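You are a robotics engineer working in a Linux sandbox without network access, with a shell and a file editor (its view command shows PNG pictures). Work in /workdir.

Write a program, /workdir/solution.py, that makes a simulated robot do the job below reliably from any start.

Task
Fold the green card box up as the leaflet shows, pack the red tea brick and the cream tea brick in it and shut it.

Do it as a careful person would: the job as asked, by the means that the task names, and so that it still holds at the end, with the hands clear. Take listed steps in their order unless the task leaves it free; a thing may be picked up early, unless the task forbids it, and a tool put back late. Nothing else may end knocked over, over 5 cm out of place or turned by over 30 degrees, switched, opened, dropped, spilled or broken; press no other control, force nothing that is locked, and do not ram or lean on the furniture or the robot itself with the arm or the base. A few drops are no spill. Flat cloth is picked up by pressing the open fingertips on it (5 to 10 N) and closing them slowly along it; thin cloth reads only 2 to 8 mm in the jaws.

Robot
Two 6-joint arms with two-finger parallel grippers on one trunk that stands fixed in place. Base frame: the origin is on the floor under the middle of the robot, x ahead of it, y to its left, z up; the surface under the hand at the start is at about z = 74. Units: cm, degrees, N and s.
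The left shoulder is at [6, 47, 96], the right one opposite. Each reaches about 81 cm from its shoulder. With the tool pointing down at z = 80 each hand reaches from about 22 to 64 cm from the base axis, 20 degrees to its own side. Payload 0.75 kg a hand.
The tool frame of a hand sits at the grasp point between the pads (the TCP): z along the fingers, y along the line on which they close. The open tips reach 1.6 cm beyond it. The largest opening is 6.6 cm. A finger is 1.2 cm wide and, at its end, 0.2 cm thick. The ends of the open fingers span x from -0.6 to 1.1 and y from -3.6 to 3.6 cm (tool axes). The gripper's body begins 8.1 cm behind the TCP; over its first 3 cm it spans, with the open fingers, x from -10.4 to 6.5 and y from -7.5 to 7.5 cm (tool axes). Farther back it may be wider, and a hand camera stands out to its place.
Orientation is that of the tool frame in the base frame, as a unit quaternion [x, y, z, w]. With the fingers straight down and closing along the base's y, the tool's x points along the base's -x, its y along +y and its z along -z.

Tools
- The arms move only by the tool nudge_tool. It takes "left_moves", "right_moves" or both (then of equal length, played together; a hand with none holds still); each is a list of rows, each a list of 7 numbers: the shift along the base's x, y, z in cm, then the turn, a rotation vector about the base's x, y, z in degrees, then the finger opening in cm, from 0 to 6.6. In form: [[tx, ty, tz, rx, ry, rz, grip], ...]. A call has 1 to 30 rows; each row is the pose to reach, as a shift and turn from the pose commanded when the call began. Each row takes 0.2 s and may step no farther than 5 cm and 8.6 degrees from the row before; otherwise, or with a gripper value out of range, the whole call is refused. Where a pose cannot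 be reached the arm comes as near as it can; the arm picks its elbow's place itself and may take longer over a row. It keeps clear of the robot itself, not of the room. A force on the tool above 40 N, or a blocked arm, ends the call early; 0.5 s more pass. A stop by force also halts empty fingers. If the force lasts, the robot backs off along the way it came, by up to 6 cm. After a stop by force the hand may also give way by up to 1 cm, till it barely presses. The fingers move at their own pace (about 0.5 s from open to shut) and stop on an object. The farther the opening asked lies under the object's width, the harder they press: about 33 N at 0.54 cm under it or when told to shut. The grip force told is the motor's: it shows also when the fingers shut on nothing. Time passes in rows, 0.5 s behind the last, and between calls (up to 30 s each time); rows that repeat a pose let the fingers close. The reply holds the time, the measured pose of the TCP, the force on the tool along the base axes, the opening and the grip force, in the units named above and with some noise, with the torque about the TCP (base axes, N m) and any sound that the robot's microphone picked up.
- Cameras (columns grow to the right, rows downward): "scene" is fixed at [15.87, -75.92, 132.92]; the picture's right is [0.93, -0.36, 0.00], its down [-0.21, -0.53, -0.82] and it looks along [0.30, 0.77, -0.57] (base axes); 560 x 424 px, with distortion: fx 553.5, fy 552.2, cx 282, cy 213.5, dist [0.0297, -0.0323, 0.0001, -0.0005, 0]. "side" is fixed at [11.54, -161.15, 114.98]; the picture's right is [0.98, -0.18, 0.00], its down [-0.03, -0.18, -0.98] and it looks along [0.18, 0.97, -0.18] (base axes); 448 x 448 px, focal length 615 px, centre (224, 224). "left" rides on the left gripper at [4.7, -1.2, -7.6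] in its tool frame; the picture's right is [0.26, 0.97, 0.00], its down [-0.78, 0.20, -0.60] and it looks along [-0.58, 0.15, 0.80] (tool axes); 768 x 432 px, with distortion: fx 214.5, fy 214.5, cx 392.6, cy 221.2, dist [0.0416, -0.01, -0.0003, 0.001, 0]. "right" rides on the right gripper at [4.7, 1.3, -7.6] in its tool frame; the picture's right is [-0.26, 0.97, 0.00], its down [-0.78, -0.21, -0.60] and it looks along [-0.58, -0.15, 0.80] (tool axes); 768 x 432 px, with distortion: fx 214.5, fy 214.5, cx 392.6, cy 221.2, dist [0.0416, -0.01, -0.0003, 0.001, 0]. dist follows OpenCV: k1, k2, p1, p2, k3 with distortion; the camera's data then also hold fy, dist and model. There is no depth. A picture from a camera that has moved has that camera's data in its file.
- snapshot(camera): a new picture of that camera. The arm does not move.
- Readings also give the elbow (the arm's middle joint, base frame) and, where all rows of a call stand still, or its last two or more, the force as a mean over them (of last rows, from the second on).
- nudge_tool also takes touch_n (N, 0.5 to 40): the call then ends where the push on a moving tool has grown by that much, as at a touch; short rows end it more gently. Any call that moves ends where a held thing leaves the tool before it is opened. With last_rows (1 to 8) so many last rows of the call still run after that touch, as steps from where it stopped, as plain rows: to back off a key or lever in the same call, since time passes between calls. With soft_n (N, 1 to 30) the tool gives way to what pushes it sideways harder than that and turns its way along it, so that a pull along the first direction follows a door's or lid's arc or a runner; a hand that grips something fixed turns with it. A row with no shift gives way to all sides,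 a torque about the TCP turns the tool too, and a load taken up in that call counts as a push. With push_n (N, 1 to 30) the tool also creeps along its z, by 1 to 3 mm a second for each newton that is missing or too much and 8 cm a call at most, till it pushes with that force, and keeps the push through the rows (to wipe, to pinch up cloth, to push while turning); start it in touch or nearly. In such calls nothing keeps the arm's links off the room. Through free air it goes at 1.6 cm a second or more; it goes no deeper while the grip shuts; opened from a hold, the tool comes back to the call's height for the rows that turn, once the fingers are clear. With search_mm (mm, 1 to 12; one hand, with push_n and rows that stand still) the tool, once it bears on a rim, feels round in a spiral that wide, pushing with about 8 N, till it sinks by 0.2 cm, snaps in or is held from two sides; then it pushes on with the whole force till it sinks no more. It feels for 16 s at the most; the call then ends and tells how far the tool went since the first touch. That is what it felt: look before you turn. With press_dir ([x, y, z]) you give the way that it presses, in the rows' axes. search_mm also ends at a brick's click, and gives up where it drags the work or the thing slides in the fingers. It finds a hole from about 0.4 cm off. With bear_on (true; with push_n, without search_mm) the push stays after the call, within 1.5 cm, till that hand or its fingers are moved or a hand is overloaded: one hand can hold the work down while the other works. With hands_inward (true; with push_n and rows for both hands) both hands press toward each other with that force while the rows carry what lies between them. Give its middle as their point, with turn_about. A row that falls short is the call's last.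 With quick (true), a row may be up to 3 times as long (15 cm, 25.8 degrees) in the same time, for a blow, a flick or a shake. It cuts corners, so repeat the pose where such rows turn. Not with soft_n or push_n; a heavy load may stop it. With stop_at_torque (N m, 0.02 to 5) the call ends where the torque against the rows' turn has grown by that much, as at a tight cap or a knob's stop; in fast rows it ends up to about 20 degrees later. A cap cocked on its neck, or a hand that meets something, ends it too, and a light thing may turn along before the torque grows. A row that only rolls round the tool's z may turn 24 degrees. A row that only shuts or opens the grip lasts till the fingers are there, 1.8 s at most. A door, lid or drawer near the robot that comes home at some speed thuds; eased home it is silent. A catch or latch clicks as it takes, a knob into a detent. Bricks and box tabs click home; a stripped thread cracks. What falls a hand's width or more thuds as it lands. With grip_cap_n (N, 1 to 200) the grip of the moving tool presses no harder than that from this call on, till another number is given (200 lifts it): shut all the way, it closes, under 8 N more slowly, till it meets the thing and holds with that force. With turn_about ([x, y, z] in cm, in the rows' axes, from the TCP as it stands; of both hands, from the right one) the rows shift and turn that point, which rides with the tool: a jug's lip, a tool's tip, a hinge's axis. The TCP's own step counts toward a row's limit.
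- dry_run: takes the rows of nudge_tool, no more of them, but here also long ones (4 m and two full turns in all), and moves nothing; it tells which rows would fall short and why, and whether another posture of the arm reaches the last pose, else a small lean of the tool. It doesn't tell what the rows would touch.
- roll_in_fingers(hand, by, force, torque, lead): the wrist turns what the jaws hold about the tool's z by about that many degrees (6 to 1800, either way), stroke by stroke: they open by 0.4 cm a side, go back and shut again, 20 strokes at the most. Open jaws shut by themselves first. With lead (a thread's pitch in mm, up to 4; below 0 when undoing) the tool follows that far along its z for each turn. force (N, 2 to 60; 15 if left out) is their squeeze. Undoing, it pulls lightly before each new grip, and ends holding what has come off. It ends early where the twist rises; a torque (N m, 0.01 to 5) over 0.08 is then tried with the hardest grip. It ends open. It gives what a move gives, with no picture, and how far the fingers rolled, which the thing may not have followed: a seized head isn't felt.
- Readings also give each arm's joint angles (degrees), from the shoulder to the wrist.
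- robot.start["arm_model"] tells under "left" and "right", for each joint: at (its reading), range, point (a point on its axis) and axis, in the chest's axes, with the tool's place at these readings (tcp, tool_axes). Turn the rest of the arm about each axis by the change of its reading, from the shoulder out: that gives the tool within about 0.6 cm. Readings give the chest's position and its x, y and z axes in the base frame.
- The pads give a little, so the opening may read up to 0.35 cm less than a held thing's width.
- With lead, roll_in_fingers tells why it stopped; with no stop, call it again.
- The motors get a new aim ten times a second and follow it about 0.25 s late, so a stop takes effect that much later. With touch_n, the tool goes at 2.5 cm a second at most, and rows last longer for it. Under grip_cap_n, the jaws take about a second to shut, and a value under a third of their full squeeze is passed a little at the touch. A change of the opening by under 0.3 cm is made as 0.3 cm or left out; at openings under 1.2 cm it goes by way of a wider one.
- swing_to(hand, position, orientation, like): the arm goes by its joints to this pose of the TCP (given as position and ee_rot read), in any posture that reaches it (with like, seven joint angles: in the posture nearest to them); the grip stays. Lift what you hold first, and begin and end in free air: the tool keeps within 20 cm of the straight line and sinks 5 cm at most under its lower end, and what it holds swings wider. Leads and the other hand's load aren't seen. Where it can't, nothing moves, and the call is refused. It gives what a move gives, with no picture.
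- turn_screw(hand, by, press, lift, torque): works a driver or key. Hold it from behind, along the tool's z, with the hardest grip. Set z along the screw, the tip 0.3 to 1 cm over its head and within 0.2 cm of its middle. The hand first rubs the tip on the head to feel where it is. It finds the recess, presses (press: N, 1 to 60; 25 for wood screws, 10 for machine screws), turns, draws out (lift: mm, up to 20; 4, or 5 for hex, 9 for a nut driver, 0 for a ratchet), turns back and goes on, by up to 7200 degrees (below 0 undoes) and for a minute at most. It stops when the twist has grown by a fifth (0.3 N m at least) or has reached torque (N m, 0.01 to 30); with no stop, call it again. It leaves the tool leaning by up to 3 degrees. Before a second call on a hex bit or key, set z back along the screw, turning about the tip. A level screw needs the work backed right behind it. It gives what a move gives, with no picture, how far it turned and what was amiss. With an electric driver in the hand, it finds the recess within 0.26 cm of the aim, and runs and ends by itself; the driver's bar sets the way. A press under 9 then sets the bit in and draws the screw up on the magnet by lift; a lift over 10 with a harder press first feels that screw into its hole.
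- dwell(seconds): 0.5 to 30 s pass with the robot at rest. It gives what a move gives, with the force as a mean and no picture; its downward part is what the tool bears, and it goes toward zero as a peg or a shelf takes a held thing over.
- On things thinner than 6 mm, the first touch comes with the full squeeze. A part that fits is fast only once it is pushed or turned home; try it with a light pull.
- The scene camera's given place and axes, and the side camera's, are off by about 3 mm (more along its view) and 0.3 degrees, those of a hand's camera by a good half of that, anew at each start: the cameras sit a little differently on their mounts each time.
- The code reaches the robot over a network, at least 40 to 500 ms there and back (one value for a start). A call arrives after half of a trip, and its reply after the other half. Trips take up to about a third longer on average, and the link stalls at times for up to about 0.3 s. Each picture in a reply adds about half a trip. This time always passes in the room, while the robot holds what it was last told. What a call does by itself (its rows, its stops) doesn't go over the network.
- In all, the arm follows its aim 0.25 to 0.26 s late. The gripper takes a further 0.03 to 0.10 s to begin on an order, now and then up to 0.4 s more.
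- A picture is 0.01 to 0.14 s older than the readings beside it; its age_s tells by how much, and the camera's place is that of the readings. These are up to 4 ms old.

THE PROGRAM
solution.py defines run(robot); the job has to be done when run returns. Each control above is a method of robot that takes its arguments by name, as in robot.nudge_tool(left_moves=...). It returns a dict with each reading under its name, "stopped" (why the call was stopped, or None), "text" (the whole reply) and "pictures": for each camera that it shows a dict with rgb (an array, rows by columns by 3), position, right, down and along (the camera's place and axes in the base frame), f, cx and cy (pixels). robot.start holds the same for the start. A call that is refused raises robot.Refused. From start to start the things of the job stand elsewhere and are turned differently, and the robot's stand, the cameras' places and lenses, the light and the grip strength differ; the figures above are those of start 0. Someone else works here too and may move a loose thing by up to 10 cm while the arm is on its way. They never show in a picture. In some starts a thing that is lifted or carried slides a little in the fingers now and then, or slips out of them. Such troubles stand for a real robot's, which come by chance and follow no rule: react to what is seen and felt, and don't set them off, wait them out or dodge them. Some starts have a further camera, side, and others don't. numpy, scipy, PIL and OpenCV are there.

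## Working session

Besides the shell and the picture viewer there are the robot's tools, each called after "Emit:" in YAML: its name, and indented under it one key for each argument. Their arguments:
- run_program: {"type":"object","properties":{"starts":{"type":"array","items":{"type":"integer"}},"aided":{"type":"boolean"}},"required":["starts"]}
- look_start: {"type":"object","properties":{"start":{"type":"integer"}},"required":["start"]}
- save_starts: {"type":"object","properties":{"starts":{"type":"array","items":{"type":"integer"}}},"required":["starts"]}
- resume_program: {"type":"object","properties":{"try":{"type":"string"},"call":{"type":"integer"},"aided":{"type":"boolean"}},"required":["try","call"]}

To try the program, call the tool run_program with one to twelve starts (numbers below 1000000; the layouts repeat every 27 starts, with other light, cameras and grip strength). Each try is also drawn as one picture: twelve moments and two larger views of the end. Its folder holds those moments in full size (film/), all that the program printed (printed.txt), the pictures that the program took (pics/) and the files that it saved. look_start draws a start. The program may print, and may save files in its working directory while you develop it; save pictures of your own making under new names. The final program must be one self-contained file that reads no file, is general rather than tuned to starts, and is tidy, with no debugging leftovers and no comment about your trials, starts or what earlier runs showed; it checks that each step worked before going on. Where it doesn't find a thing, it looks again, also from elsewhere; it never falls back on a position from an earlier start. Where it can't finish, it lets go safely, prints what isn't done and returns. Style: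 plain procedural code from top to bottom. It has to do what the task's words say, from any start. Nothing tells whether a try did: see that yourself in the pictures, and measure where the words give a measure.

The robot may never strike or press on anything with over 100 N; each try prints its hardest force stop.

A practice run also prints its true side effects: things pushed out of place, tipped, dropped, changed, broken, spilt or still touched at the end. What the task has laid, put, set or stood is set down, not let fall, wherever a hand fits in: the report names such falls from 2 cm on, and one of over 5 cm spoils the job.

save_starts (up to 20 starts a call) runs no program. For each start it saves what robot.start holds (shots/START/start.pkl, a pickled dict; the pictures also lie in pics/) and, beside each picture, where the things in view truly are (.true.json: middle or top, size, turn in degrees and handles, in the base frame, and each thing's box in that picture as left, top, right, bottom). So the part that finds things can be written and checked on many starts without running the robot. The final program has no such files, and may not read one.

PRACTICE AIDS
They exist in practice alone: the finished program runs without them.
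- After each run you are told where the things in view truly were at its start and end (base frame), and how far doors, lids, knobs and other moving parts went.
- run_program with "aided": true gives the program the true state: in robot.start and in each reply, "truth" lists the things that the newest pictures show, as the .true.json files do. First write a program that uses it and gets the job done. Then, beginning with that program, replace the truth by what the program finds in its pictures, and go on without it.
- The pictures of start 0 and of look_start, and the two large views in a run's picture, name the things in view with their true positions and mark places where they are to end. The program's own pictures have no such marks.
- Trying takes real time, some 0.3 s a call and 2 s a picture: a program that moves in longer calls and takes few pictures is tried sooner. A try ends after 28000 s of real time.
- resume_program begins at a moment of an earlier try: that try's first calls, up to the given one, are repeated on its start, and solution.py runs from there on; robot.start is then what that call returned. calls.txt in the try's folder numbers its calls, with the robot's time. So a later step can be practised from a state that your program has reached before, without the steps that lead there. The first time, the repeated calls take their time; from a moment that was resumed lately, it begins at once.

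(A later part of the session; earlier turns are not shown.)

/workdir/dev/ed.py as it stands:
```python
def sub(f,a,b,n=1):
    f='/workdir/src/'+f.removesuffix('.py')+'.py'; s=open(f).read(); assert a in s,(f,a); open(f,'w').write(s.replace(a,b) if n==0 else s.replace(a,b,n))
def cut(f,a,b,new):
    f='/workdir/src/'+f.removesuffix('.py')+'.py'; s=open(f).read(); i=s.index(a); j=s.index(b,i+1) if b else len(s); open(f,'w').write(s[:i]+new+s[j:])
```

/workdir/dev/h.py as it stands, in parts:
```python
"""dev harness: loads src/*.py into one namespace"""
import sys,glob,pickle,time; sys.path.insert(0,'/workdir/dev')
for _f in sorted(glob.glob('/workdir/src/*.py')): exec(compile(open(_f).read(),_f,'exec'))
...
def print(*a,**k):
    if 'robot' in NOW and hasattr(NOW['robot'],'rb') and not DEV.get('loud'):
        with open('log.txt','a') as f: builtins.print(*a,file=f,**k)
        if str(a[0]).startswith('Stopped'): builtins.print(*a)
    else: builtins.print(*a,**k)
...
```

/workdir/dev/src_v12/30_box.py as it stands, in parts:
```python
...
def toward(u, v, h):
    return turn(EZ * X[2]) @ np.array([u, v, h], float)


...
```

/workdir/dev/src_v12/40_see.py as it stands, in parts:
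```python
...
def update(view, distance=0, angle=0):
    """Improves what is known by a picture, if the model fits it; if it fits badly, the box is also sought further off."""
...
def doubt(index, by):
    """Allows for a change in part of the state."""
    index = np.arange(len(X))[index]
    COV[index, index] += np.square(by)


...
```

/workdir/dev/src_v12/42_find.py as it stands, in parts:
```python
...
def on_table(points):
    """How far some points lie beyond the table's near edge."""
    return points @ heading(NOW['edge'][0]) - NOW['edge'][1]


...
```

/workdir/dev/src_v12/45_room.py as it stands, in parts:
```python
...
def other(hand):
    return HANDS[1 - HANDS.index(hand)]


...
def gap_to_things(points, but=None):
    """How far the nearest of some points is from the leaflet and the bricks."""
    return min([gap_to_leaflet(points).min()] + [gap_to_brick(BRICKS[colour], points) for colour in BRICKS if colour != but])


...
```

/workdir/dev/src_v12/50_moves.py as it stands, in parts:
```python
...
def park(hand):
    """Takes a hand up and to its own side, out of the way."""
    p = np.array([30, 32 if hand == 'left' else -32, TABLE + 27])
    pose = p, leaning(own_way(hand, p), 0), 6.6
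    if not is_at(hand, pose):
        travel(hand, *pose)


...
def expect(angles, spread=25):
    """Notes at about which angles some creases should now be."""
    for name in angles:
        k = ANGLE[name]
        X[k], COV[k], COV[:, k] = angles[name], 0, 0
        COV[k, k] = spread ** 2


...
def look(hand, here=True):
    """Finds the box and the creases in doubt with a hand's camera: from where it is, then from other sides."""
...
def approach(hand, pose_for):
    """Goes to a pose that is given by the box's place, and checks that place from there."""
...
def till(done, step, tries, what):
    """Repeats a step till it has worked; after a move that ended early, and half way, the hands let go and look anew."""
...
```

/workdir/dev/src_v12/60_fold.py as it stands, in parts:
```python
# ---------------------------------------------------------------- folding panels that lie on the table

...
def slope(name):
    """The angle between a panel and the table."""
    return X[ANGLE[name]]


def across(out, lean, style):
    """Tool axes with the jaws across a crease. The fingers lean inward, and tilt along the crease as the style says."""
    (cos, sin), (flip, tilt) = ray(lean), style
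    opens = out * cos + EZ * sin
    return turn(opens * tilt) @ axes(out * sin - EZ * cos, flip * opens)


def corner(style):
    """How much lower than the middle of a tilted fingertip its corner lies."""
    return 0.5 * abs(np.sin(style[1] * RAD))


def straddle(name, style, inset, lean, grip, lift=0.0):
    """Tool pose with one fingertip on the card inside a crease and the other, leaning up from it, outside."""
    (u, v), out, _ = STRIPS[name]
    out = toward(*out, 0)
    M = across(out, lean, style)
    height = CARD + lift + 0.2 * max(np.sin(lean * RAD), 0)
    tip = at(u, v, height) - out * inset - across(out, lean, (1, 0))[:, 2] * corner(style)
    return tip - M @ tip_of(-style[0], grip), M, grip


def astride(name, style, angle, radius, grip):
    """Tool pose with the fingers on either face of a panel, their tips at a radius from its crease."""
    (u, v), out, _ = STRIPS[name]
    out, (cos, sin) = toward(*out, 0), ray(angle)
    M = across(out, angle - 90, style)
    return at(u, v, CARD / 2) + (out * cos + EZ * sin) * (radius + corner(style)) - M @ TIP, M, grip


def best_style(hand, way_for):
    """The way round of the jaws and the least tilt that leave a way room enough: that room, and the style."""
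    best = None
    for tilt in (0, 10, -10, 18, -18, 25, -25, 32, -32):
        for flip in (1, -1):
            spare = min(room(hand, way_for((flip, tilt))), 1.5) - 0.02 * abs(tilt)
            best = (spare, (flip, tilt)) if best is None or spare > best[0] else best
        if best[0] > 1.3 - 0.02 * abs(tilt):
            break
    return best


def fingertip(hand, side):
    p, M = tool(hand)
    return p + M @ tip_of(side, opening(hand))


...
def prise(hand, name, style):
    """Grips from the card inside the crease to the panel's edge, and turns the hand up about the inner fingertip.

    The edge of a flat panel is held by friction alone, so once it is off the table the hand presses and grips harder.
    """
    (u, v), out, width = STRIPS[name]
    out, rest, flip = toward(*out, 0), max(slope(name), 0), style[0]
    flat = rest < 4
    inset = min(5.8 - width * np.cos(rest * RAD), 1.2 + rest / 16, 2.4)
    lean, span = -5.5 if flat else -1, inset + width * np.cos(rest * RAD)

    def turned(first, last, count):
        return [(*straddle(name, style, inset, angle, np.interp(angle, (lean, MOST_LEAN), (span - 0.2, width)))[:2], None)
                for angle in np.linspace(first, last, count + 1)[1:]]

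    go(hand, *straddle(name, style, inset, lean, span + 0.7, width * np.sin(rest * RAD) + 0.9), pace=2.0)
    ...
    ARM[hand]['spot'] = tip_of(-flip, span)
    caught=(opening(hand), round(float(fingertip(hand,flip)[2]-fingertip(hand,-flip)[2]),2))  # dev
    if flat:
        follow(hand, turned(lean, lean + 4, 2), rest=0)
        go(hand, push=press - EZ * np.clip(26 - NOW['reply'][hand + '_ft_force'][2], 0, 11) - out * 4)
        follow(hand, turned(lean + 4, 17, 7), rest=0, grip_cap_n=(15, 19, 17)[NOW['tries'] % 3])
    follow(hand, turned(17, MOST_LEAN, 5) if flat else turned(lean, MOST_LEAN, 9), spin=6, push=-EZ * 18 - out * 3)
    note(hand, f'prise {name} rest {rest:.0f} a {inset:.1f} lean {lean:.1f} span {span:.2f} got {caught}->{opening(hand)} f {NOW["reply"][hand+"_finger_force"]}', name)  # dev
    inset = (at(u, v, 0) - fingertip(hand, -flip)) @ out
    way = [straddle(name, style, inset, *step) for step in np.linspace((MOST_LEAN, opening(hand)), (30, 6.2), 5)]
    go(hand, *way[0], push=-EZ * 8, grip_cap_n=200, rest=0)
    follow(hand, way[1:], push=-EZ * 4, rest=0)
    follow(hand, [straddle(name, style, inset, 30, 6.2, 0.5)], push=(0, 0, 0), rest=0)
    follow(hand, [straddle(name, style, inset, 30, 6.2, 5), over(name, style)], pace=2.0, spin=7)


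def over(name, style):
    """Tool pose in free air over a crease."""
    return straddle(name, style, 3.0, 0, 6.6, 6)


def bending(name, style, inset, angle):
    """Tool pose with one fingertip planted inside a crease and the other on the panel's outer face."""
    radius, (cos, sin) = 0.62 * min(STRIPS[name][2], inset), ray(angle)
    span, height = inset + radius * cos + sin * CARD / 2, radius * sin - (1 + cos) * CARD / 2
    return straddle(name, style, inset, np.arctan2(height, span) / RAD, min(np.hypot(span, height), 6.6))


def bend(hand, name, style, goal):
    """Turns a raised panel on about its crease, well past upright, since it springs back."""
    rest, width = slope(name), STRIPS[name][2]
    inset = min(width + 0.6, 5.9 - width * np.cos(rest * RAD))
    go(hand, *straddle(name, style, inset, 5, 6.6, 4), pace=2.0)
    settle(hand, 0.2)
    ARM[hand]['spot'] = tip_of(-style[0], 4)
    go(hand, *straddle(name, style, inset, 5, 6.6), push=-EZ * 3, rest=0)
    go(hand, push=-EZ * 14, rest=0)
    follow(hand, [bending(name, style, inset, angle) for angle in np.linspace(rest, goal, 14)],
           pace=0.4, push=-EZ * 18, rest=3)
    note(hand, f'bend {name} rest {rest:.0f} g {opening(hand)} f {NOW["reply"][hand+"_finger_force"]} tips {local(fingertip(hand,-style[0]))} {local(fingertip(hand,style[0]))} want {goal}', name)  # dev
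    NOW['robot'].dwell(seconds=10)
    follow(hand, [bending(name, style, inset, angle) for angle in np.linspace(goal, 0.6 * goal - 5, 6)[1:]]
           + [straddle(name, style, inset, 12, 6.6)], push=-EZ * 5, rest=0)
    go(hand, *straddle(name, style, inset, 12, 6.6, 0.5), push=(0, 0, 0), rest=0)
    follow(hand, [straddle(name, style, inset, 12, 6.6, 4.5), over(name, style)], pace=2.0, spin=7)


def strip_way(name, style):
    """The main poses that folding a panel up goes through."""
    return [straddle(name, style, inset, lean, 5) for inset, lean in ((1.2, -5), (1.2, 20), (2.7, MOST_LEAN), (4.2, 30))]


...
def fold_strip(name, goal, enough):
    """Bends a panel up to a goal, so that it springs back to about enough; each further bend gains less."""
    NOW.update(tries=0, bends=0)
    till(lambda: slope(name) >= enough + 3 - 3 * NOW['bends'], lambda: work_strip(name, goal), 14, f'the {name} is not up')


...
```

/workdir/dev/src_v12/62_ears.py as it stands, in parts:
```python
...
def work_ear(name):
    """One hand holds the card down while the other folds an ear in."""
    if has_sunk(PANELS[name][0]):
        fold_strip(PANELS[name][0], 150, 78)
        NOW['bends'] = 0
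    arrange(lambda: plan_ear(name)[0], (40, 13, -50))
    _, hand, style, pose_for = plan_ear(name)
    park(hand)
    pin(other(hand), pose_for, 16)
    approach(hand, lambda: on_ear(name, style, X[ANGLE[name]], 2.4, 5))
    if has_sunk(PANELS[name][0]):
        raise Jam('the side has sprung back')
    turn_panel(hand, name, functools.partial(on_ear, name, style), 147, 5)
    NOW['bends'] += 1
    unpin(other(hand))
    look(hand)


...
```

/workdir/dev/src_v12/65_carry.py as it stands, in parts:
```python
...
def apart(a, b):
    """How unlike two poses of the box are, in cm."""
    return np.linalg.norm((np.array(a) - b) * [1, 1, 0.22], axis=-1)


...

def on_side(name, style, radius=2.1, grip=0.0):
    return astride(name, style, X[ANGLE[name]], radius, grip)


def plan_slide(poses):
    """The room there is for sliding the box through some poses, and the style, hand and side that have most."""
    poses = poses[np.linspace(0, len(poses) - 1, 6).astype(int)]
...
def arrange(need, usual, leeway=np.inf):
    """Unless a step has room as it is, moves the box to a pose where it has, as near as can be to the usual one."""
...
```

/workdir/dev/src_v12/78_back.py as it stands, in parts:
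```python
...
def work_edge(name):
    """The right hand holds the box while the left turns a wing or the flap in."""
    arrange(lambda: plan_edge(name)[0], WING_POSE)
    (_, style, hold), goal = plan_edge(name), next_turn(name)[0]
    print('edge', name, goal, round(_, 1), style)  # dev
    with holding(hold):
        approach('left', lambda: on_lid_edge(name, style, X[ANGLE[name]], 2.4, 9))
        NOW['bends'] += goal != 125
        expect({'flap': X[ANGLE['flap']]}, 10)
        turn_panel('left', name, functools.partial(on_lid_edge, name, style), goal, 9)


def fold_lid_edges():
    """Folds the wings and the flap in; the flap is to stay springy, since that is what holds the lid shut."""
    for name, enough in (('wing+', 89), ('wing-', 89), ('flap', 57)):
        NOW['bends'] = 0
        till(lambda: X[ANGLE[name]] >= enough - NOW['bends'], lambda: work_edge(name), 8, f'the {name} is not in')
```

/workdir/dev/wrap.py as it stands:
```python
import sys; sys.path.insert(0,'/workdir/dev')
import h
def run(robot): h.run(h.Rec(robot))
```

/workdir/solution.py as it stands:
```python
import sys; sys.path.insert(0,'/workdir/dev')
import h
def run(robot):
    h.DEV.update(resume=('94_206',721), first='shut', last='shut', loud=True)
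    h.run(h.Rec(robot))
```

```bash
cd /workdir && cp -r src dev/src_v13 && cat > /tmp/e.py <<'EOF'
import sys; sys.path.insert(0,'/workdir/dev')
from ed import *
f='60_fold'
cut(f,'# ---------------------------------------------------------------- folding panels that lie','def across(', '''# ---------------------------------------------------------------- folding the sides up

SIDE_CREASE, SIDE_WIDTH, MOST_LEAN = 7.65, 4.15, 42


def crease_of(name):
    """The middle of a side's crease, on the table, and the way out to its edge."""
    out = toward(0, SIGN[name[-1]], 0)
    return at(0, 0, 0) + out * SIDE_CREASE, out


''')
sub(f,'''    (u, v), out, _ = STRIPS[name]
    out = toward(*out, 0)
    M = across(out, lean, style)
    height = CARD + lift + 0.2 * max(np.sin(lean * RAD), 0)
    tip = at(u, v, height) - out * inset''','''    crease, out = crease_of(name)
    M = across(out, lean, style)
    height = CARD + lift + 0.2 * max(np.sin(lean * RAD), 0)
    tip = crease + EZ * height - out * inset''')
cut(f,'def astride(','def best_style(','')
sub(f,'''    (u, v), out, width = STRIPS[name]
    out, rest, flip = toward(*out, 0), max(slope(name), 0), style[0]
''','''    (crease, out), width = crease_of(name), SIDE_WIDTH
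    rest, flip = max(X[ANGLE[name]], 0), style[0]
''')
sub(f,"inset = (at(u, v, 0) - fingertip(hand, -flip)) @ out","inset = (crease - fingertip(hand, -flip)) @ out")
sub(f,"0.62 * min(STRIPS[name][2], inset)","0.62 * min(SIDE_WIDTH, inset)")
sub(f,'''def bend(hand, name, style, goal):
    """Turns a raised panel on about its crease, well past upright, since it springs back."""
    rest, width = slope(name), STRIPS[name][2]
    inset = min(width + 0.6, 5.9 - width * np.cos(rest * RAD))
''','''def bend(hand, name, style):
    """Turns a raised side on about its crease, well past upright, since it springs back."""
    rest, goal = X[ANGLE[name]], 150
    inset = min(SIDE_WIDTH + 0.6, 5.9 - SIDE_WIDTH * np.cos(rest * RAD))
''')
cut(f,'def strip_way(',None,'''def side_way(name, style):
    """The main poses that folding a side up goes through."""
    return [straddle(name, style, inset, lean, 5) for inset, lean in ((1.2, -5), (1.2, 20), (2.7, MOST_LEAN), (4.2, 30))]


def plan_side(name):
    """The room there is for folding a side up, and the style and the hand that have most."""
    crease, out = crease_of(name)
    landing = crease + np.outer((-4.5, SIDE_WIDTH + 1.2), out)
    ground = min(on_table(landing).min(), gap_to_things(landing[1:]) - 1)
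    if ground < 0:
        return ground, None, None
    plans = [(*best_style(hand, lambda style: side_way(name, style)), hand) for hand in HANDS]
    spare, style, hand = max(plans, key=lambda plan: plan[0])
    return min(spare - 0.015 * abs(style[1]), ground + 0.5), style, hand


def work_side(name):
    """Lifts a side, or bends it on once it stands high enough for that."""
    arrange(lambda: plan_side(name)[0], (40, 13, -50))
    _, style, hand = plan_side(name)
    park(other(hand))
    approach(hand, lambda: over(name, style))
    NOW['tries'] += 1
    low = X[ANGLE[name]] < (46 if NOW['tries'] < 8 else 37)
    try:
        if low:
            prise(hand, name, style)
        else:
            NOW['bends'] += 1
            bend(hand, name, style)
    finally:
        expect({name: X[ANGLE[name]] + 22 if low else 82.5})
        doubt(slice(0, 3), 0.9)
    look(hand)
    for _ in range(0 if X[ANGLE[name]] < 46 else 3):
        pose, angle = X[:3].copy(), X[ANGLE[name]]
        expect({name: angle}, 20)
        look(hand, False)
        if apart(X[:3], pose) < 0.8 and abs(X[ANGLE[name]] - angle) < 5:
            break


def fold_side(name):
    """Bends a side up till it stays nearly upright; each further bend gains less."""
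    NOW.update(tries=0, bends=0)
    till(lambda: X[ANGLE[name]] >= 81 - 3 * NOW['bends'], lambda: work_side(name), 14, f'the {name} is not up')


def fold_sides():
    for name in sorted(('side+', 'side-'), key=lambda name: -plan_side(name)[0]):
        fold_side(name)
''')
sub('62_ears',"fold_strip(PANELS[name][0], 150, 78)","fold_side(PANELS[name][0])")
sub('65_carry','''def on_side(name, style, radius=2.1, grip=0.0):
    return astride(name, style, X[ANGLE[name]], radius, grip)
''','''def on_side(name, style, radius=2.1, grip=0.0):
    """Tool pose with the fingers on either face of a side, their tips at a radius from its crease."""
    (crease, out), (cos, sin) = crease_of(name), ray(X[ANGLE[name]])
    M = across(out, X[ANGLE[name]] - 90, style)
    return crease + EZ * CARD / 2 + (out * cos + EZ * sin) * (radius + corner(style)) - M @ TIP, M, grip
''')
f='78_back'
sub(f,'''    print('edge', name, goal, round(_, 1), style)  # dev
''','''    print('edge', name, goal, round(_, 1), style)  # dev
''')
EOF
python3 /tmp/e.py; grep -n "plan_strip\|slope(\|STRIPS\|astride\|strip_way" src/*.py dev/h.py; cat dev/build.py; sed -n 1,200p dev/h.py
```

```text
"""builds the single file from src/"""
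import glob,re,sys
parts=[]
for f in sorted(glob.glob('/workdir/src/*.py')):
    parts.append(''.join(l for l in open(f) if not l.rstrip().endswith('# dev')).strip('\n'))
out=sys.argv[1] if sys.argv[1:] else '/workdir/solution.py'
open(out,'w').write('\n\n\n'.join(parts)+'\n')
"""dev harness: loads src/*.py into one namespace"""
import sys,glob,pickle,time; sys.path.insert(0,'/workdir/dev')
for _f in sorted(glob.glob('/workdir/src/*.py')): exec(compile(open(_f).read(),_f,'exec'))
from rec import Rec,read,unpack,pack
import lib
np.set_printoptions(precision=2,suppress=True,linewidth=200)
TN={'front':'front wall','top':'wall top','inner':'inner wall','back':'back wall','lid':'lid','flap':'lid flap'}
for m,w in (('+','right'),('-','left')): TN.update({'side'+m:w+' side','front ear'+m:w+' front ear','back ear'+m:w+' back ear','wing'+m:w+' lid wing'})
SHORT={n:n.replace('front ear','fe').replace('back ear','be').replace('side','s').replace('wing','w') for n in NAMES}
def true_state(truth,x=None):
    """box state from truth (nan where not listed)"""
    th=lib.tstate(truth); s=np.full(17,np.nan)
    for n,t in TN.items():
        if t in th: s[ANGLE[n]]=th[t]['now']
    P=[(PANELS[n][1],th[TN[n]]['pivot']) for n in ('front','back','side+','side-') if TN[n] in th]
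    if '' in th: P.append(((0,0),th['']['centre']))
    if len(P)>=2:
        a=np.array([complex(*p[0]) for p in P]); b=np.array([complex(*p[1][:2]) for p in P])
        r=((b-b.mean())*(a-a.mean()).conj()).sum(); r/=abs(r); c=b.mean()-r*a.mean(); s[:3]=c.real,c.imag,np.degrees(np.angle(r))
    return s,(th['']['tilt'],th['']['centre'][2]) if '' in th else None
def fmt(s): return f"({s[0]:.2f},{s[1]:.2f},{s[2]:.1f}) "+' '.join(f"{SHORT[n]}={s[ANGLE[n]]:.0f}" for n in NAMES[1:] if abs(s[ANGLE[n]])>=1.5)
def peek(tag='',cams=('scene',),use=False):
    s=np.full(17,np.nan); t=None
    for c in cams:
        r=NOW['robot'].snapshot(camera=c); s1,t1=true_state(r['truth']); s=np.where(np.isnan(s),s1,s); t=t or t1
    print(f"#{NOW['robot'].n} {tag} TRUE",fmt(s),'' if t is None or (t[0]==0 and t[1]<74.25) else f'tilt {t}')
    if use: X[:17]=np.where(np.isnan(s),X[:17],s)
    return s
def local(p): return turn(EZ*X[2]).T@(p-at(0,0,0))
def tell(h,tag=''):
    p,M=tool(h); a=aimed(h); B=turn(EZ*X[2]).T; r=NOW['reply']
    print(f"#{NOW['robot'].n} {tag} {h[0]} tcp {local(p)} miss {B@(p-a[0])} rot {(B@turn_of(M@a[1].T)).round(1)} F {(B@r[h+'_ft_force']).round(0)} g {r[h+'_grip_width']} {r[h+'_finger_force']}",r['stopped'] or '')
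def draw(view,state,sc=1):
    im=cv2.resize(np.ascontiguousarray(view['rgb'][:,:,::-1]),None,fx=sc,fy=sc,interpolation=cv2.INTER_CUBIC); m=cv2.resize(view['hidden'],None,fx=sc,fy=sc)
    im[(m>0)&(cv2.erode(m,np.ones((3,3),'u1'))==0)]=(255,128,0)
    _,pix,nor,_=edges_in_view(view,state,np.ones(len(NAMES),bool))
    if len(pix):
        off,found=find_edges(view,pix,nor,np.full(len(pix),3.0))
        for p,ok in zip((pix+0.5)*sc-0.5,found&(abs(off)<1.2)): cv2.circle(im,(int(p[0]*16),int(p[1]*16)),16,(255,0,255) if ok else (0,0,255),-1,cv2.LINE_AA,4)
    return im
import copy
def snap_state(): return copy.deepcopy((X,COV.astype('f8'),ARM,{k:(pack(v) if k=='reply' else v) for k,v in NOW.items() if k not in ('robot','view','views','floor')},BRICKS))
def set_state(st):
    X[:],COV[:]=st[:2]
    for h in HANDS: ARM[h].clear(); ARM[h].update({'unsure':np.eye(6)*0.2,**copy.deepcopy(st[2][h])})
    NOW.update(copy.deepcopy(st[3])); NOW.setdefault('floor',np.array([[-99.,0]])); NOW.setdefault('locked',set()); BRICKS.clear(); BRICKS.update(copy.deepcopy(st[4]) if st[4:] else {})
def mark(name):
    n=NOW['robot'].n; print(f'== mark {name} call {n}')
    with open('marks.pkl','ab') as f: pickle.dump((name,n,snap_state()),f)
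def restore(robot,run,name):
    _,n,st=[m for m in read(run,'marks.pkl') if (m[0]==name if isinstance(name,str) else m[1]<=name)][-1]
    n=n if isinstance(name,str) else name
    set_state(st); NOW['robot']=Rec(robot,n)
_send=send
def ang(name,cam='left'):
    r=NOW['robot'].snapshot(camera=cam); s=true_state(r['truth'])[0]; X[:17]=np.where(np.isnan(s),X[:17],s); return s[ANGLE[name]]
def note(hand,text,name=None):
    if name:
        r=NOW['robot'].snapshot(camera=hand); t=true_state(r['truth'])[0]; text+=" is "+"/".join(f"{t[ANGLE[n]]:.0f}" for n in (('front','top','inner') if name=='inner' else (name,)))
    print(f"#{NOW['robot'].n}",text)
def heard(): return [l for l in NOW['reply']['text'].split('\n') if any(w in l for w in ('sound','click','hear','thud','micro'))]
def offline(run,name):
    _,n,st=[m for m in read(run,'marks.pkl') if (m[0]==name if isinstance(name,str) else m[1]<=name)][-1]; set_state(st)

# ---- new dev hooks
def send(*a,**k):
    try: _send(*a,**k)
    finally:
        with open('marks.pkl','ab') as f: pickle.dump((NOW['robot'].n,NOW['robot'].n,snap_state()),f)

def report(hand,found):
    tr=NOW['robot'].last.get('truth'); m,n=NOW['fit']; out=f"#{NOW['robot'].n} {hand[0]} {'ok' if found else 'MISS'} {m.sum():.0f}/{n.sum():.0f}"
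    if NOW.get('unmet') and found: out+=' unmet '+','.join(SHORT[k] for k in NOW['unmet'])
    if unknown(): out+=' unk '+','.join(SHORT[k] for k in unknown())
    if tr:
        s,t=true_state(tr); d=X[:17]-s; d[2]=wrap(d[2])
        out+=f" d({d[0]:.1f},{d[1]:.1f},{d[2]:.1f}) "+' '.join(f"{SHORT[k]}={s[ANGLE[k]]:.0f}"+(f"[{X[ANGLE[k]]:.0f}]" if abs(d[ANGLE[k]])>2.5 else '') for k in NAMES[1:] if abs(s[ANGLE[k]])>=2 or abs(d[ANGLE[k]])>2.5)
        if t and (t[0]>0 or t[1]>74.25): out+=f' tilt {t}'
    else: out+=' '+fmt(X)
    print(out)
def report_brick(colour,score,place):
    tr=[t for t in NOW['robot'].last.get('truth',[]) if t['name']=='tea brick']; out=f"#{NOW['robot'].n} brick {colour} {score:.2f} {np.array(place).round(1)}"
    if tr:
        t=min(tr,key=lambda t:np.hypot(t['centre'][0]-place[0],t['centre'][1]-place[1])); out+=f" d({place[0]-t['centre'][0]:.1f},{place[1]-t['centre'][1]:.1f},{(place[2]-t['yaw']+90)%180-90:.0f})"
    print(out)
def note(hand,text,name=None):
    if name and 'truth' in NOW['robot'].start:
        r=NOW['robot'].snapshot(camera=hand); t,tl=true_state(r['truth']); text+=" is "+"/".join(f"{t[ANGLE[n]]:.0f}" for n in {'inner':WALL,'lid':('back','lid','flap')}.get(name,(name,)))
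        if tl and tl[0]>2: text+=f' tilt {tl[0]}'
    print(f"#{NOW['robot'].n}",text)
DEV={}
def dev_steps(steps):
    if 'resume' in DEV: restore(NOW['robot'].rb,*DEV['resume'])
    if 'then' in DEV: DEV['then']()
    names=[n for n,_ in steps]; find=lambda w:[k for k,n in enumerate(names) if w in n][0]
    return steps[find(DEV.get('first','find')):find(DEV.get('last','shut'))+1]

# ---- quiet logging: everything goes to log.txt in the try's folder when run on the robot
import builtins,os
_seen={}
def print(*a,**k):
    if 'robot' in NOW and hasattr(NOW['robot'],'rb') and not DEV.get('loud'):
        with open('log.txt','a') as f: builtins.print(*a,file=f,**k)
        if str(a[0]).startswith('Stopped'): builtins.print(*a)
    else: builtins.print(*a,**k)
def report(hand,found):
    tr=NOW['robot'].last.get('truth'); m,n=NOW['fit']; out=f"#{NOW['robot'].n} {hand[0]} {'' if found else 'MISS '}{m.sum():.0f}/{n.sum():.0f}"
    if NOW.get('unmet') and found: out+=' unmet '+','.join(SHORT[k] for k in NOW['unmet'])
    if unknown(): out+=' unk '+','.join(SHORT[k] for k in unknown())
    s,t=true_state(tr) if tr else (X[:17].copy(),None)
    d=X[:17]-s; d[2]=wrap(d[2])
    if tr and np.abs((d[:3]-_seen.get('d',0))*[1,1,0.3]).max()>0.2: out+=f" d({d[0]:.1f},{d[1]:.1f},{d[2]:.1f})"; _seen['d']=d[:3]
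    if apart(X[:3],_seen.get('pose',0))>0.7: out+=f" at({X[0]:.1f},{X[1]:.1f},{X[2]:.0f})"; _seen['pose']=X[:3].copy()
    for k in NAMES[1:]:
        now=np.array([s[ANGLE[k]],X[ANGLE[k]]])
        if not np.isnan(now[0]) and np.abs(now-_seen.get(k,0)).max()>2.5:
            out+=f" {SHORT[k]}={now[0]:.0f}"+(f"[{now[1]:.0f}]" if abs(now[0]-now[1])>2.5 else ''); _seen[k]=now
    if t and (t[0]>1 or t[1]>74.3): out+=f' tilt {t}'
    print(out)
```

```bash
cd /workdir && cat > /tmp/e.py <<'EOF'
import sys; sys.path.insert(0,'/workdir/dev')
from ed import *
f='78_back'
sub(f,"NOW['bends'] += goal != 125","NOW['bends'] += 1")
sub(f,"(('wing+', 89), ('wing-', 89), ('flap', 57))","(('wing+', 90), ('wing-', 90), ('flap', 57))")
EOF
python3 /tmp/e.py; python3 dev/build.py /tmp/built.py; python3 dev/lint.py /tmp/built.py 125; wc /tmp/built.py; python3 -c "
import sys; sys.path.insert(0,'/tmp'); import built; print('ok')"; cp dev/wrap.py solution.py
```

```text
unused top []
2347 lines; long: []
no doc []
  2346  14496 108500 /tmp/built.py
ok
```

Emit:
run_program:
  starts: [222,223,224,228,233,235,237,242,216,219]
  aided: true

```text
start 222: the program ran to its end; ended at 1620 s after 732 calls; force stops 0; side effects: none; picture: runs/101_start222/film.png
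truly, at the start (base frame, cm): green card box middle [37.2, 11.6, 74.1], turned 43.0 degrees; tea brick middle [59.1, 7.7, 74.8], turned -122.0 degrees; green card box inside top [37.1, 11.7, 74.3], turned 43.0 degrees; tea brick middle [57.8, -11.5, 74.8], turned 39.0 degrees; green card box left front ear middle [36.2, -1.7, 74.1], turned to -0.0 degrees (shut 90.0, open 0.0); green card box left side middle [30.0, 5.0, 74.1], turned to 0.0 degrees (shut 90.0, open 0.0); green card box wall top middle [44.9, 3.2, 74.1], turned to -0.0 degrees (shut 90.0, open 0.0); green card box inner wall middle [46.5, 1.5, 74.1], turned to 0.0 degrees (shut 90.0, open 0.0); green card box front wall middle [43.3, 5.0, 74.1], turned to -0.0 degrees (shut 90.0, open 0.0); green card box right back ear middle [38.3, 24.7, 74.1], turned to 0.0 degrees (shut 90.0, open 0.0); green card box right lid wing middle [31.7, 30.5, 74.1], turned to 0.0 degrees (shut 90.0, open 0.0); green card box left back ear middle [24.0, 11.6, 74.1], turned to 0.0 degrees (shut 90.0, open 0.0); green card box right side middle [44.3, 18.1, 74.1], turned to 0.0 degrees (shut 90.0, open 0.0); green card box back wall middle [31.1, 18.2, 74.1], turned to -0.0 degrees (shut 90.0, open 0.0); green card box right front ear middle [50.5, 11.4, 74.1], turned to -0.0 degrees (shut 90.0, open 0.0); box leaflet middle [57.1, 50.4, 87.3], turned -37.0 degrees
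truly, at the end (base frame, cm): green card box middle [43.5, 6.1, 74.1], turned 19.0 degrees; tea brick middle [42.8, 9.9, 75.1], turned -161.0 degrees; green card box inside top [43.4, 6.3, 74.3], turned 19.0 degrees; tea brick middle [44.0, 4.5, 75.1], turned 18.0 degrees; green card box left back ear middle [36.3, 10.6, 76.2], turned to 89.3 degrees (shut 90.0, open 0.0); green card box back wall middle [41.2, 12.7, 76.2], turned to 86.8 degrees (shut 90.0, open 0.0); green card box right back ear middle [46.3, 14.1, 76.2], turned to 89.3 degrees (shut 90.0, open 0.0); green card box lid middle [43.3, 6.8, 78.4], turned to 91.8 degrees (shut 90.0, open 0.0); box leaflet middle [57.1, 50.4, 87.3], turned -37.0 degrees; green card box left lid wing middle [36.6, 4.1, 76.9], turned to 92.3 degrees (shut 90.0, open 0.0); green card box left side middle [36.3, 3.6, 76.2], turned to 89.6 degrees (shut 90.0, open 0.0); green card box right lid wing middle [50.1, 8.9, 76.9], turned to 92.4 degrees (shut 90.0, open 0.0); green card box left front ear middle [40.9, -1.8, 76.2], turned to 89.5 degrees (shut 90.0, open 0.0); green card box right side middle [50.7, 8.6, 76.2], turned to 89.6 degrees (shut 90.0, open 0.0); green card box wall top middle [45.7, -0.1, 78.3], turned to 84.3 degrees (shut 90.0, open 0.0); green card box lid flap middle [45.4, 0.7, 76.9], turned to 87.2 degrees (shut 90.0, open 0.0)
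truly, parts that move: green card box left front ear turns from 90 (shut) to 0 (open) degrees: -0 at the start, -1.8 to 146.6 on the way, 89.5 at the end; green card box left side turns from 90 (shut) to 0 (open) degrees: 0 at the start, 0 to 135.2 on the way, 89.6 at the end; green card box wall top turns from 90 (shut) to 0 (open) degrees: -0 at the start, -0.2 to 98.4 on the way, 84.3 at the end; green card box inner wall turns from 90 (shut) to 0 (open) degrees: 0 at the start, 0 to 104.4 on the way, 94.6 at the end; green card box front wall turns from 90 (shut) to 0 (open) degrees: -0 at the start, -2.5 to 91.6 on the way, 89.3 at the end; green card box right back ear turns from 90 (shut) to 0 (open) degrees: 0 at the start, -7.8 to 146 on the way, 89.3 at the end; green card box right lid wing turns from 90 (shut) to 0 (open) degrees: 0 at the start, 0 to 155.7 on the way, 92.4 at the end; green card box left back ear turns from 90 (shut) to 0 (open) degrees: 0 at the start, -1.8 to 147.7 on the way, 89.3 at the end

start 223: the program ran to its end; ended at 1564 s after 748 calls; force stops 0; side effects: none; picture: runs/101_start223/film.png
truly, at the start (base frame, cm): green card box middle [32.4, 14.6, 74.1], turned 57.0 degrees; tea brick middle [57.6, -12.3, 74.8], turned -172.0 degrees; green card box inside top [32.3, 14.7, 74.3], turned 57.0 degrees; tea brick middle [55.6, -0.6, 74.8], turned -158.0 degrees; green card box right side middle [37.8, 22.8, 74.1], turned to 0.0 degrees (shut 90.0, open 0.0); green card box right back ear middle [30.3, 27.6, 74.1], turned to 0.0 degrees (shut 90.0, open 0.0); green card box right front ear middle [45.4, 17.7, 74.1], turned to -0.0 degrees (shut 90.0, open 0.0); green card box front wall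 middle [40.0, 9.7, 74.1], turned to -0.0 degrees (shut 90.0, open 0.0); green card box back wall middle [24.9, 19.5, 74.1], turned to -0.0 degrees (shut 90.0, open 0.0); green card box wall top middle [42.0, 8.4, 74.1], turned to -0.0 degrees (shut 90.0, open 0.0); green card box inner wall middle [43.9, 7.1, 74.1], turned to 0.0 degrees (shut 90.0, open 0.0); green card box left side middle [27.1, 6.5, 74.1], turned to 0.0 degrees (shut 90.0, open 0.0); green card box right lid wing middle [22.4, 31.6, 74.1], turned to 0.0 degrees (shut 90.0, open 0.0); green card box lid middle [17.9, 24.2, 74.1], turned to 0.0 degrees (shut 90.0, open 0.0); green card box left back ear middle [19.7, 11.4, 74.1], turned to 0.0 degrees (shut 90.0, open 0.0); green card box left front ear middle [34.8, 1.5, 74.1], turned to -0.0 degrees (shut 90.0, open 0.0)
truly, at the end (base frame, cm): green card box middle [43.9, 7.5, 74.1], turned 21.0 degrees; tea brick middle [42.5, 11.2, 75.1], turned -162.0 degrees; green card box inside top [43.8, 7.6, 74.3], turned 21.0 degrees; tea brick middle [44.1, 5.6, 75.1], turned -160.0 degrees; green card box back wall middle [41.4, 14.0, 76.2], turned to 87.1 degrees (shut 90.0, open 0.0); green card box right back ear middle [46.6, 15.5, 76.2], turned to 89.3 degrees (shut 90.0, open 0.0); green card box lid middle [43.6, 8.1, 78.0], turned to 95.0 degrees (shut 90.0, open 0.0); green card box left lid wing middle [37.0, 5.4, 76.5], turned to 90.7 degrees (shut 90.0, open 0.0); green card box left side middle [36.7, 4.8, 76.2], turned to 89.6 degrees (shut 90.0, open 0.0); green card box right lid wing middle [50.4, 10.4, 76.5], turned to 92.4 degrees (shut 90.0, open 0.0); green card box right side middle [51.1, 10.2, 76.2], turned to 89.6 degrees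 (shut 90.0, open 0.0); box leaflet middle [64.3, 42.4, 87.3], turned -49.0 degrees; green card box left front ear middle [41.5, -0.5, 76.2], turned to 89.5 degrees (shut 90.0, open 0.0); green card box wall top middle [46.2, 1.3, 78.3], turned to 85.6 degrees (shut 90.0, open 0.0); green card box lid flap middle [45.9, 2.1, 76.2], turned to 84.5 degrees (shut 90.0, open 0.0); green card box inner wall middle [46.1, 1.6, 76.3], turned to 93.4 degrees (shut 90.0, open 0.0)
truly, parts that move: green card box right side turns from 90 (shut) to 0 (open) degrees: 0 at the start, 0 to 139.2 on the way, 89.6 at the end; green card box right back ear turns from 90 (shut) to 0 (open) degrees: 0 at the start, -10.2 to 146 on the way, 89.3 at the end; green card box right front ear turns from 90 (shut) to 0 (open) degrees: -0 at the start, -10.2 to 146.2 on the way, 89.5 at the end; green card box front wall turns from 90 (shut) to 0 (open) degrees: -0 at the start, -2.5 to 90.8 on the way, 89.3 at the end; green card box back wall turns from 90 (shut) to 0 (open) degrees: -0 at the start, -0.8 to 90.6 on the way, 87.1 at the end; green card box wall top turns from 90 (shut) to 0 (open) degrees: -0 at the start, -0.2 to 104.5 on the way, 85.6 at the end; green card box inner wall turns from 90 (shut) to 0 (open) degrees: 0 at the start, 0 to 101 on the way, 93.4 at the end; green card box left side turns from 90 (shut) to 0 (open) degrees: 0 at the start, 0 to 139.6 on the way, 89.6 at the end

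start 224: the program ran to its end; ended at 1450 s after 712 calls; force stops 1, the hardest at 40 N; side effects: none; picture: runs/101_start224/film.png
truly, at the start (base frame, cm): green card box middle [32.1, 11.5, 74.1], turned 32.0 degrees; tea brick middle [59.2, -11.7, 74.8], turned -24.0 degrees; green card box inside top [32.0, 11.6, 74.3], turned 32.0 degrees; tea brick middle [51.6, 6.2, 74.8], turned -110.0 degrees; green card box right side middle [40.3, 16.7, 74.1], turned to 0.0 degrees (shut 90.0, open 0.0); green card box right back ear middle [35.5, 24.2, 74.1], turned to 0.0 degrees (shut 90.0, open 0.0); green card box back wall middle [27.3, 19.1, 74.1], turned to -0.0 degrees (shut 90.0, open 0.0); green card box right front ear middle [45.1, 8.9, 74.1], turned to -0.0 degrees (shut 90.0, open 0.0); green card box right lid wing middle [30.0, 31.1, 74.1], turned to 0.0 degrees (shut 90.0, open 0.0); green card box front wall middle [36.8, 3.9, 74.1], turned to -0.0 degrees (shut 90.0, open 0.0); green card box lid middle [22.8, 26.2, 74.1], turned to 0.0 degrees (shut 90.0, open 0.0); green card box wall top middle [38.1, 1.9, 74.1], turned to -0.0 degrees (shut 90.0, open 0.0); green card box left front ear middle [28.7, -1.4, 74.1], turned to -0.0 degrees (shut 90.0, open 0.0); green card box left side middle [23.8, 6.3, 74.1], turned to 0.0 degrees (shut 90.0, open 0.0); green card box inner wall middle [39.4, -0.1, 74.1], turned to 0.0 degrees (shut 90.0, open 0.0); green card box left back ear middle [19.1, 13.9, 74.1], turned to 0.0 degrees (shut 90.0, open 0.0)
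truly, at the end (base frame, cm): green card box middle [44.4, 7.5, 74.1], turned 20.0 degrees; tea brick middle [43.4, 11.3, 75.1], turned 20.0 degrees; green card box inside top [44.4, 7.6, 74.3], turned 20.0 degrees; tea brick middle [44.8, 5.8, 75.1], turned -162.0 degrees; green card box left back ear middle [37.2, 11.9, 76.2], turned to 89.3 degrees (shut 90.0, open 0.0); green card box back wall middle [42.1, 14.1, 76.2], turned to 86.8 degrees (shut 90.0, open 0.0); green card box right back ear middle [47.2, 15.5, 76.2], turned to 89.3 degrees (shut 90.0, open 0.0); green card box lid middle [44.2, 8.1, 78.3], turned to 92.6 degrees (shut 90.0, open 0.0); green card box left lid wing middle [37.5, 5.5, 76.8], turned to 91.7 degrees (shut 90.0, open 0.0); green card box left side middle [37.2, 4.9, 76.2], turned to 89.6 degrees (shut 90.0, open 0.0); box leaflet middle [61.8, 39.9, 87.3], turned -41.0 degrees; green card box right lid wing middle [51.0, 10.3, 76.8], turned to 92.3 degrees (shut 90.0, open 0.0); green card box right side middle [51.7, 10.0, 76.2], turned to 89.6 degrees (shut 90.0, open 0.0); green card box wall top middle [46.7, 1.2, 78.3], turned to 85.8 degrees (shut 90.0, open 0.0); green card box lid flap middle [46.4, 2.0, 76.8], turned to 86.7 degrees (shut 90.0, open 0.0); green card box left front ear middle [41.9, -0.5, 76.2], turned to 89.5 degrees (shut 90.0, open 0.0)
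truly, parts that move: green card box right side turns from 90 (shut) to 0 (open) degrees: 0 at the start, 0 to 135.6 on the way, 89.6 at the end; green card box right back ear turns from 90 (shut) to 0 (open) degrees: 0 at the start, -2.5 to 147.2 on the way, 89.3 at the end; green card box back wall turns from 90 (shut) to 0 (open) degrees: -0 at the start, -1 to 90.7 on the way, 86.8 at the end; green card box right front ear turns from 90 (shut) to 0 (open) degrees: -0 at the start, -2.6 to 146.6 on the way, 89.5 at the end; green card box right lid wing turns from 90 (shut) to 0 (open) degrees: 0 at the start, -0.3 to 155.7 on the way, 92.3 at the end; green card box front wall turns from 90 (shut) to 0 (open) degrees: -0 at the start, -1.1 to 91.7 on the way, 89.3 at the end; green card box lid turns from 90 (shut) to 0 (open) degrees: 0 at the start, -8.9 to 93.4 on the way, 92.6 at the end; green card box wall top turns from 90 (shut) to 0 (open) degrees: -0 at the start, -0.1 to 104.1 on the way, 85.8 at the end

start 228: the program ran to its end; ended at 1568 s after 703 calls; force stops 0; side effects: none; picture: runs/101_start228/film.png
truly, at the start (base frame, cm): green card box middle [31.3, 13.3, 74.1], turned 56.0 degrees; tea brick middle [51.8, -3.8, 74.8], turned 111.0 degrees; green card box inside top [31.2, 13.4, 74.3], turned 56.0 degrees; tea brick middle [55.3, 10.6, 74.8], turned -129.0 degrees; green card box right side middle [36.8, 21.3, 74.1], turned to 0.0 degrees (shut 90.0, open 0.0); box leaflet middle [61.9, 37.9, 87.3], turned -62.0 degrees; green card box left front ear middle [33.5, 0.1, 74.1], turned to -0.0 degrees (shut 90.0, open 0.0); green card box right front ear middle [44.3, 16.2, 74.1], turned to -0.0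 degrees (shut 90.0, open 0.0); green card box right back ear middle [29.4, 26.3, 74.1], turned to 0.0 degrees (shut 90.0, open 0.0); green card box left side middle [25.9, 5.2, 74.1], turned to 0.0 degrees (shut 90.0, open 0.0); green card box inner wall middle [42.7, 5.6, 74.1], turned to 0.0 degrees (shut 90.0, open 0.0); green card box wall top middle [40.7, 6.9, 74.1], turned to -0.0 degrees (shut 90.0, open 0.0); green card box front wall middle [38.8, 8.2, 74.1], turned to -0.0 degrees (shut 90.0, open 0.0); green card box right lid wing middle [21.6, 30.4, 74.1], turned to 0.0 degrees (shut 90.0, open 0.0); green card box back wall middle [23.9, 18.3, 74.1], turned to -0.0 degrees (shut 90.0, open 0.0); green card box left back ear middle [18.5, 10.3, 74.1], turned to 0.0 degrees (shut 90.0, open 0.0)
truly, at the end (base frame, cm): green card box middle [44.4, 6.0, 74.1], turned 19.0 degrees; tea brick middle [43.4, 9.4, 75.1], turned -163.0 degrees; green card box inside top [44.3, 6.1, 74.3], turned 19.0 degrees; tea brick middle [45.0, 4.2, 75.1], turned -162.0 degrees; green card box left back ear middle [37.2, 10.5, 76.2], turned to 89.3 degrees (shut 90.0, open 0.0); green card box back wall middle [42.2, 12.6, 76.2], turned to 86.8 degrees (shut 90.0, open 0.0); green card box right back ear middle [47.3, 13.9, 76.2], turned to 89.3 degrees (shut 90.0, open 0.0); box leaflet middle [61.9, 37.9, 87.3], turned -62.0 degrees; green card box lid middle [44.2, 6.7, 78.4], turned to 91.9 degrees (shut 90.0, open 0.0); green card box left lid wing middle [37.5, 4.1, 76.9], turned to 91.9 degrees (shut 90.0, open 0.0); green card box left side middle [37.1, 3.5, 76.2], turned to 89.6 degrees (shut 90.0, open 0.0); green card box right lid wing middle [51.1, 8.7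, 76.9], turned to 91.0 degrees (shut 90.0, open 0.0); green card box right side middle [51.7, 8.4, 76.2], turned to 89.6 degrees (shut 90.0, open 0.0); green card box left front ear middle [41.6, -1.9, 76.2], turned to 89.5 degrees (shut 90.0, open 0.0); green card box wall top middle [46.5, -0.3, 78.3], turned to 87.8 degrees (shut 90.0, open 0.0); green card box lid flap middle [46.2, 0.5, 76.9], turned to 87.2 degrees (shut 90.0, open 0.0)
truly, parts that move: green card box right side turns from 90 (shut) to 0 (open) degrees: 0 at the start, 0 to 138.9 on the way, 89.6 at the end; green card box left front ear turns from 90 (shut) to 0 (open) degrees: -0 at the start, -10.6 to 141.4 on the way, 89.5 at the end; green card box right front ear turns from 90 (shut) to 0 (open) degrees: -0 at the start, -9.7 to 141.9 on the way, 89.5 at the end; green card box right back ear turns from 90 (shut) to 0 (open) degrees: 0 at the start, -9.7 to 146.4 on the way, 89.3 at the end; green card box left side turns from 90 (shut) to 0 (open) degrees: 0 at the start, 0 to 139.3 on the way, 89.6 at the end; green card box inner wall turns from 90 (shut) to 0 (open) degrees: 0 at the start, 0 to 108.4 on the way, 91.2 at the end; green card box wall top turns from 90 (shut) to 0 (open) degrees: -0 at the start, -0.2 to 101.2 on the way, 87.8 at the end; green card box front wall turns from 90 (shut) to 0 (open) degrees: -0 at the start, -2.4 to 90.8 on the way, 89.3 at the end

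start 233: the program ran to its end; ended at 1582 s after 701 calls; force stops 0; side effects: none; picture: runs/101_start233/film.png
truly, at the start (base frame, cm): green card box middle [37.7, 22.0, 74.1], turned 174.0 degrees; tea brick middle [56.4, -13.1, 74.8], turned 75.0 degrees; green card box inside top [37.7, 21.8, 74.3], turned 174.0 degrees; tea brick middle [52.7, -0.5, 74.8], turned 59.0 degrees; green card box lid flap middle [35.3, -3.3, 74.1], turned to 0.0 degrees (shut 90.0, open 0.0); green card box back wall middle [36.8, 13.1, 74.1], turned to -0.0 degrees (shut 90.0, open 0.0); green card box lid middle [36.0, 4.7, 74.1], turned to 0.0 degrees (shut 90.0, open 0.0); green card box right side middle [28.0, 22.9, 74.1], turned to 0.0 degrees (shut 90.0, open 0.0); green card box right lid wing middle [27.3, 5.2, 74.1], turned to 0.0 degrees (shut 90.0, open 0.0); green card box right back ear middle [27.2, 14.1, 74.1], turned to 0.0 degrees (shut 90.0, open 0.0); green card box left side middle [47.4, 21.1, 74.1], turned to 0.0 degrees (shut 90.0, open 0.0); green card box left lid wing middle [44.7, 3.6, 74.1], turned to 0.0 degrees (shut 90.0, open 0.0); green card box left back ear middle [46.5, 12.2, 74.1], turned to 0.0 degrees (shut 90.0, open 0.0); green card box front wall middle [38.6, 30.9, 74.1], turned to -0.0 degrees (shut 90.0, open 0.0); green card box wall top middle [38.8, 33.3, 74.1], turned to -0.0 degrees (shut 90.0, open 0.0); green card box right front ear middle [28.9, 32.0, 74.1], turned to -0.0 degrees (shut 90.0, open 0.0)
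truly, at the end (base frame, cm): green card box middle [43.2, 5.8, 74.1], turned 19.0 degrees; tea brick middle [42.0, 9.5, 75.1], turned 17.0 degrees; green card box inside top [43.1, 5.9, 74.3], turned 19.0 degrees; tea brick middle [43.8, 4.0, 75.1], turned 19.0 degrees; green card box left back ear middle [36.0, 10.3, 76.2], turned to 89.3 degrees (shut 90.0, open 0.0); green card box back wall middle [40.9, 12.4, 76.2], turned to 87.0 degrees (shut 90.0, open 0.0); box leaflet middle [55.4, 44.2, 87.3], turned -47.0 degrees; green card box right back ear middle [46.1, 13.8, 76.2], turned to 89.3 degrees (shut 90.0, open 0.0); green card box lid middle [42.9, 6.5, 78.2], turned to 93.8 degrees (shut 90.0, open 0.0); green card box left lid wing middle [36.2, 3.9, 76.6], turned to 90.8 degrees (shut 90.0, open 0.0); green card box left side middle [35.9, 3.3, 76.2], turned to 89.6 degrees (shut 90.0, open 0.0); green card box right lid wing middle [49.7, 8.5, 76.6], turned to 94.2 degrees (shut 90.0, open 0.0); green card box right side middle [50.4, 8.3, 76.2], turned to 89.6 degrees (shut 90.0, open 0.0); green card box left front ear middle [40.5, -2.1, 76.2], turned to 89.5 degrees (shut 90.0, open 0.0); green card box wall top middle [45.3, -0.5, 78.3], turned to 87.4 degrees (shut 90.0, open 0.0); green card box front wall middle [45.4, -0.8, 76.2], turned to 89.3 degrees (shut 90.0, open 0.0)
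truly, parts that move: green card box lid flap turns from 90 (shut) to 0 (open) degrees: 0 at the start, -52 to 126.8 on the way, 85.6 at the end; green card box back wall turns from 90 (shut) to 0 (open) degrees: -0 at the start, -0.9 to 90.6 on the way, 87 at the end; green card box lid turns from 90 (shut) to 0 (open) degrees: 0 at the start, -7.6 to 94.8 on the way, 93.8 at the end; green card box right side turns from 90 (shut) to 0 (open) degrees: 0 at the start, 0 to 142.7 on the way, 89.6 at the end; green card box right lid wing turns from 90 (shut) to 0 (open) degrees: 0 at the start, 0 to 158.5 on the way, 94.2 at the end; green card box right back ear turns from 90 (shut) to 0 (open) degrees: 0 at the start, -19.1 to 146.8 on the way, 89.3 at the end; green card box left side turns from 90 (shut) to 0 (open) degrees: 0 at the start, 0 to 140.5 on the way, 89.6 at the end; green card box left lid wing turns from 90 (shut) to 0 (open) degrees: 0 at the start, -0.3 to 152.5 on the way, 90.8 at the end

start 235: the program ran to its end; ended at 1382 s after 653 calls; force stops 0; side effects: none; picture: runs/101_start235/film.png
truly, at the start (base frame, cm): green card box middle [35.7, 18.2, 74.1], turned 71.0 degrees; tea brick middle [53.0, -0.8, 74.8], turned -149.0 degrees; green card box inside top [35.6, 18.3, 74.3], turned 71.0 degrees; tea brick middle [60.3, -17.8, 74.8], turned -140.0 degrees; green card box right side middle [38.8, 27.4, 74.1], turned to 0.0 degrees (shut 90.0, open 0.0); green card box right front ear middle [47.5, 24.5, 74.1], turned to -0.0 degrees (shut 90.0, open 0.0); green card box right back ear middle [30.4, 30.2, 74.1], turned to 0.0 degrees (shut 90.0, open 0.0); green card box front wall middle [44.2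, 15.3, 74.1], turned to -0.0 degrees (shut 90.0, open 0.0); green card box back wall middle [27.2, 21.1, 74.1], turned to -0.0 degrees (shut 90.0, open 0.0); green card box wall top middle [46.5, 14.6, 74.1], turned to -0.0 degrees (shut 90.0, open 0.0); box leaflet middle [63.6, 38.9, 87.3], turned -59.0 degrees; green card box inner wall middle [48.7, 13.8, 74.1], turned to 0.0 degrees (shut 90.0, open 0.0); green card box right lid wing middle [21.8, 32.2, 74.1], turned to 0.0 degrees (shut 90.0, open 0.0); green card box left side middle [32.6, 9.0, 74.1], turned to 0.0 degrees (shut 90.0, open 0.0); green card box lid middle [19.2, 23.8, 74.1], turned to 0.0 degrees (shut 90.0, open 0.0); green card box left front ear middle [41.3, 6.1, 74.1], turned to -0.0 degrees (shut 90.0, open 0.0)
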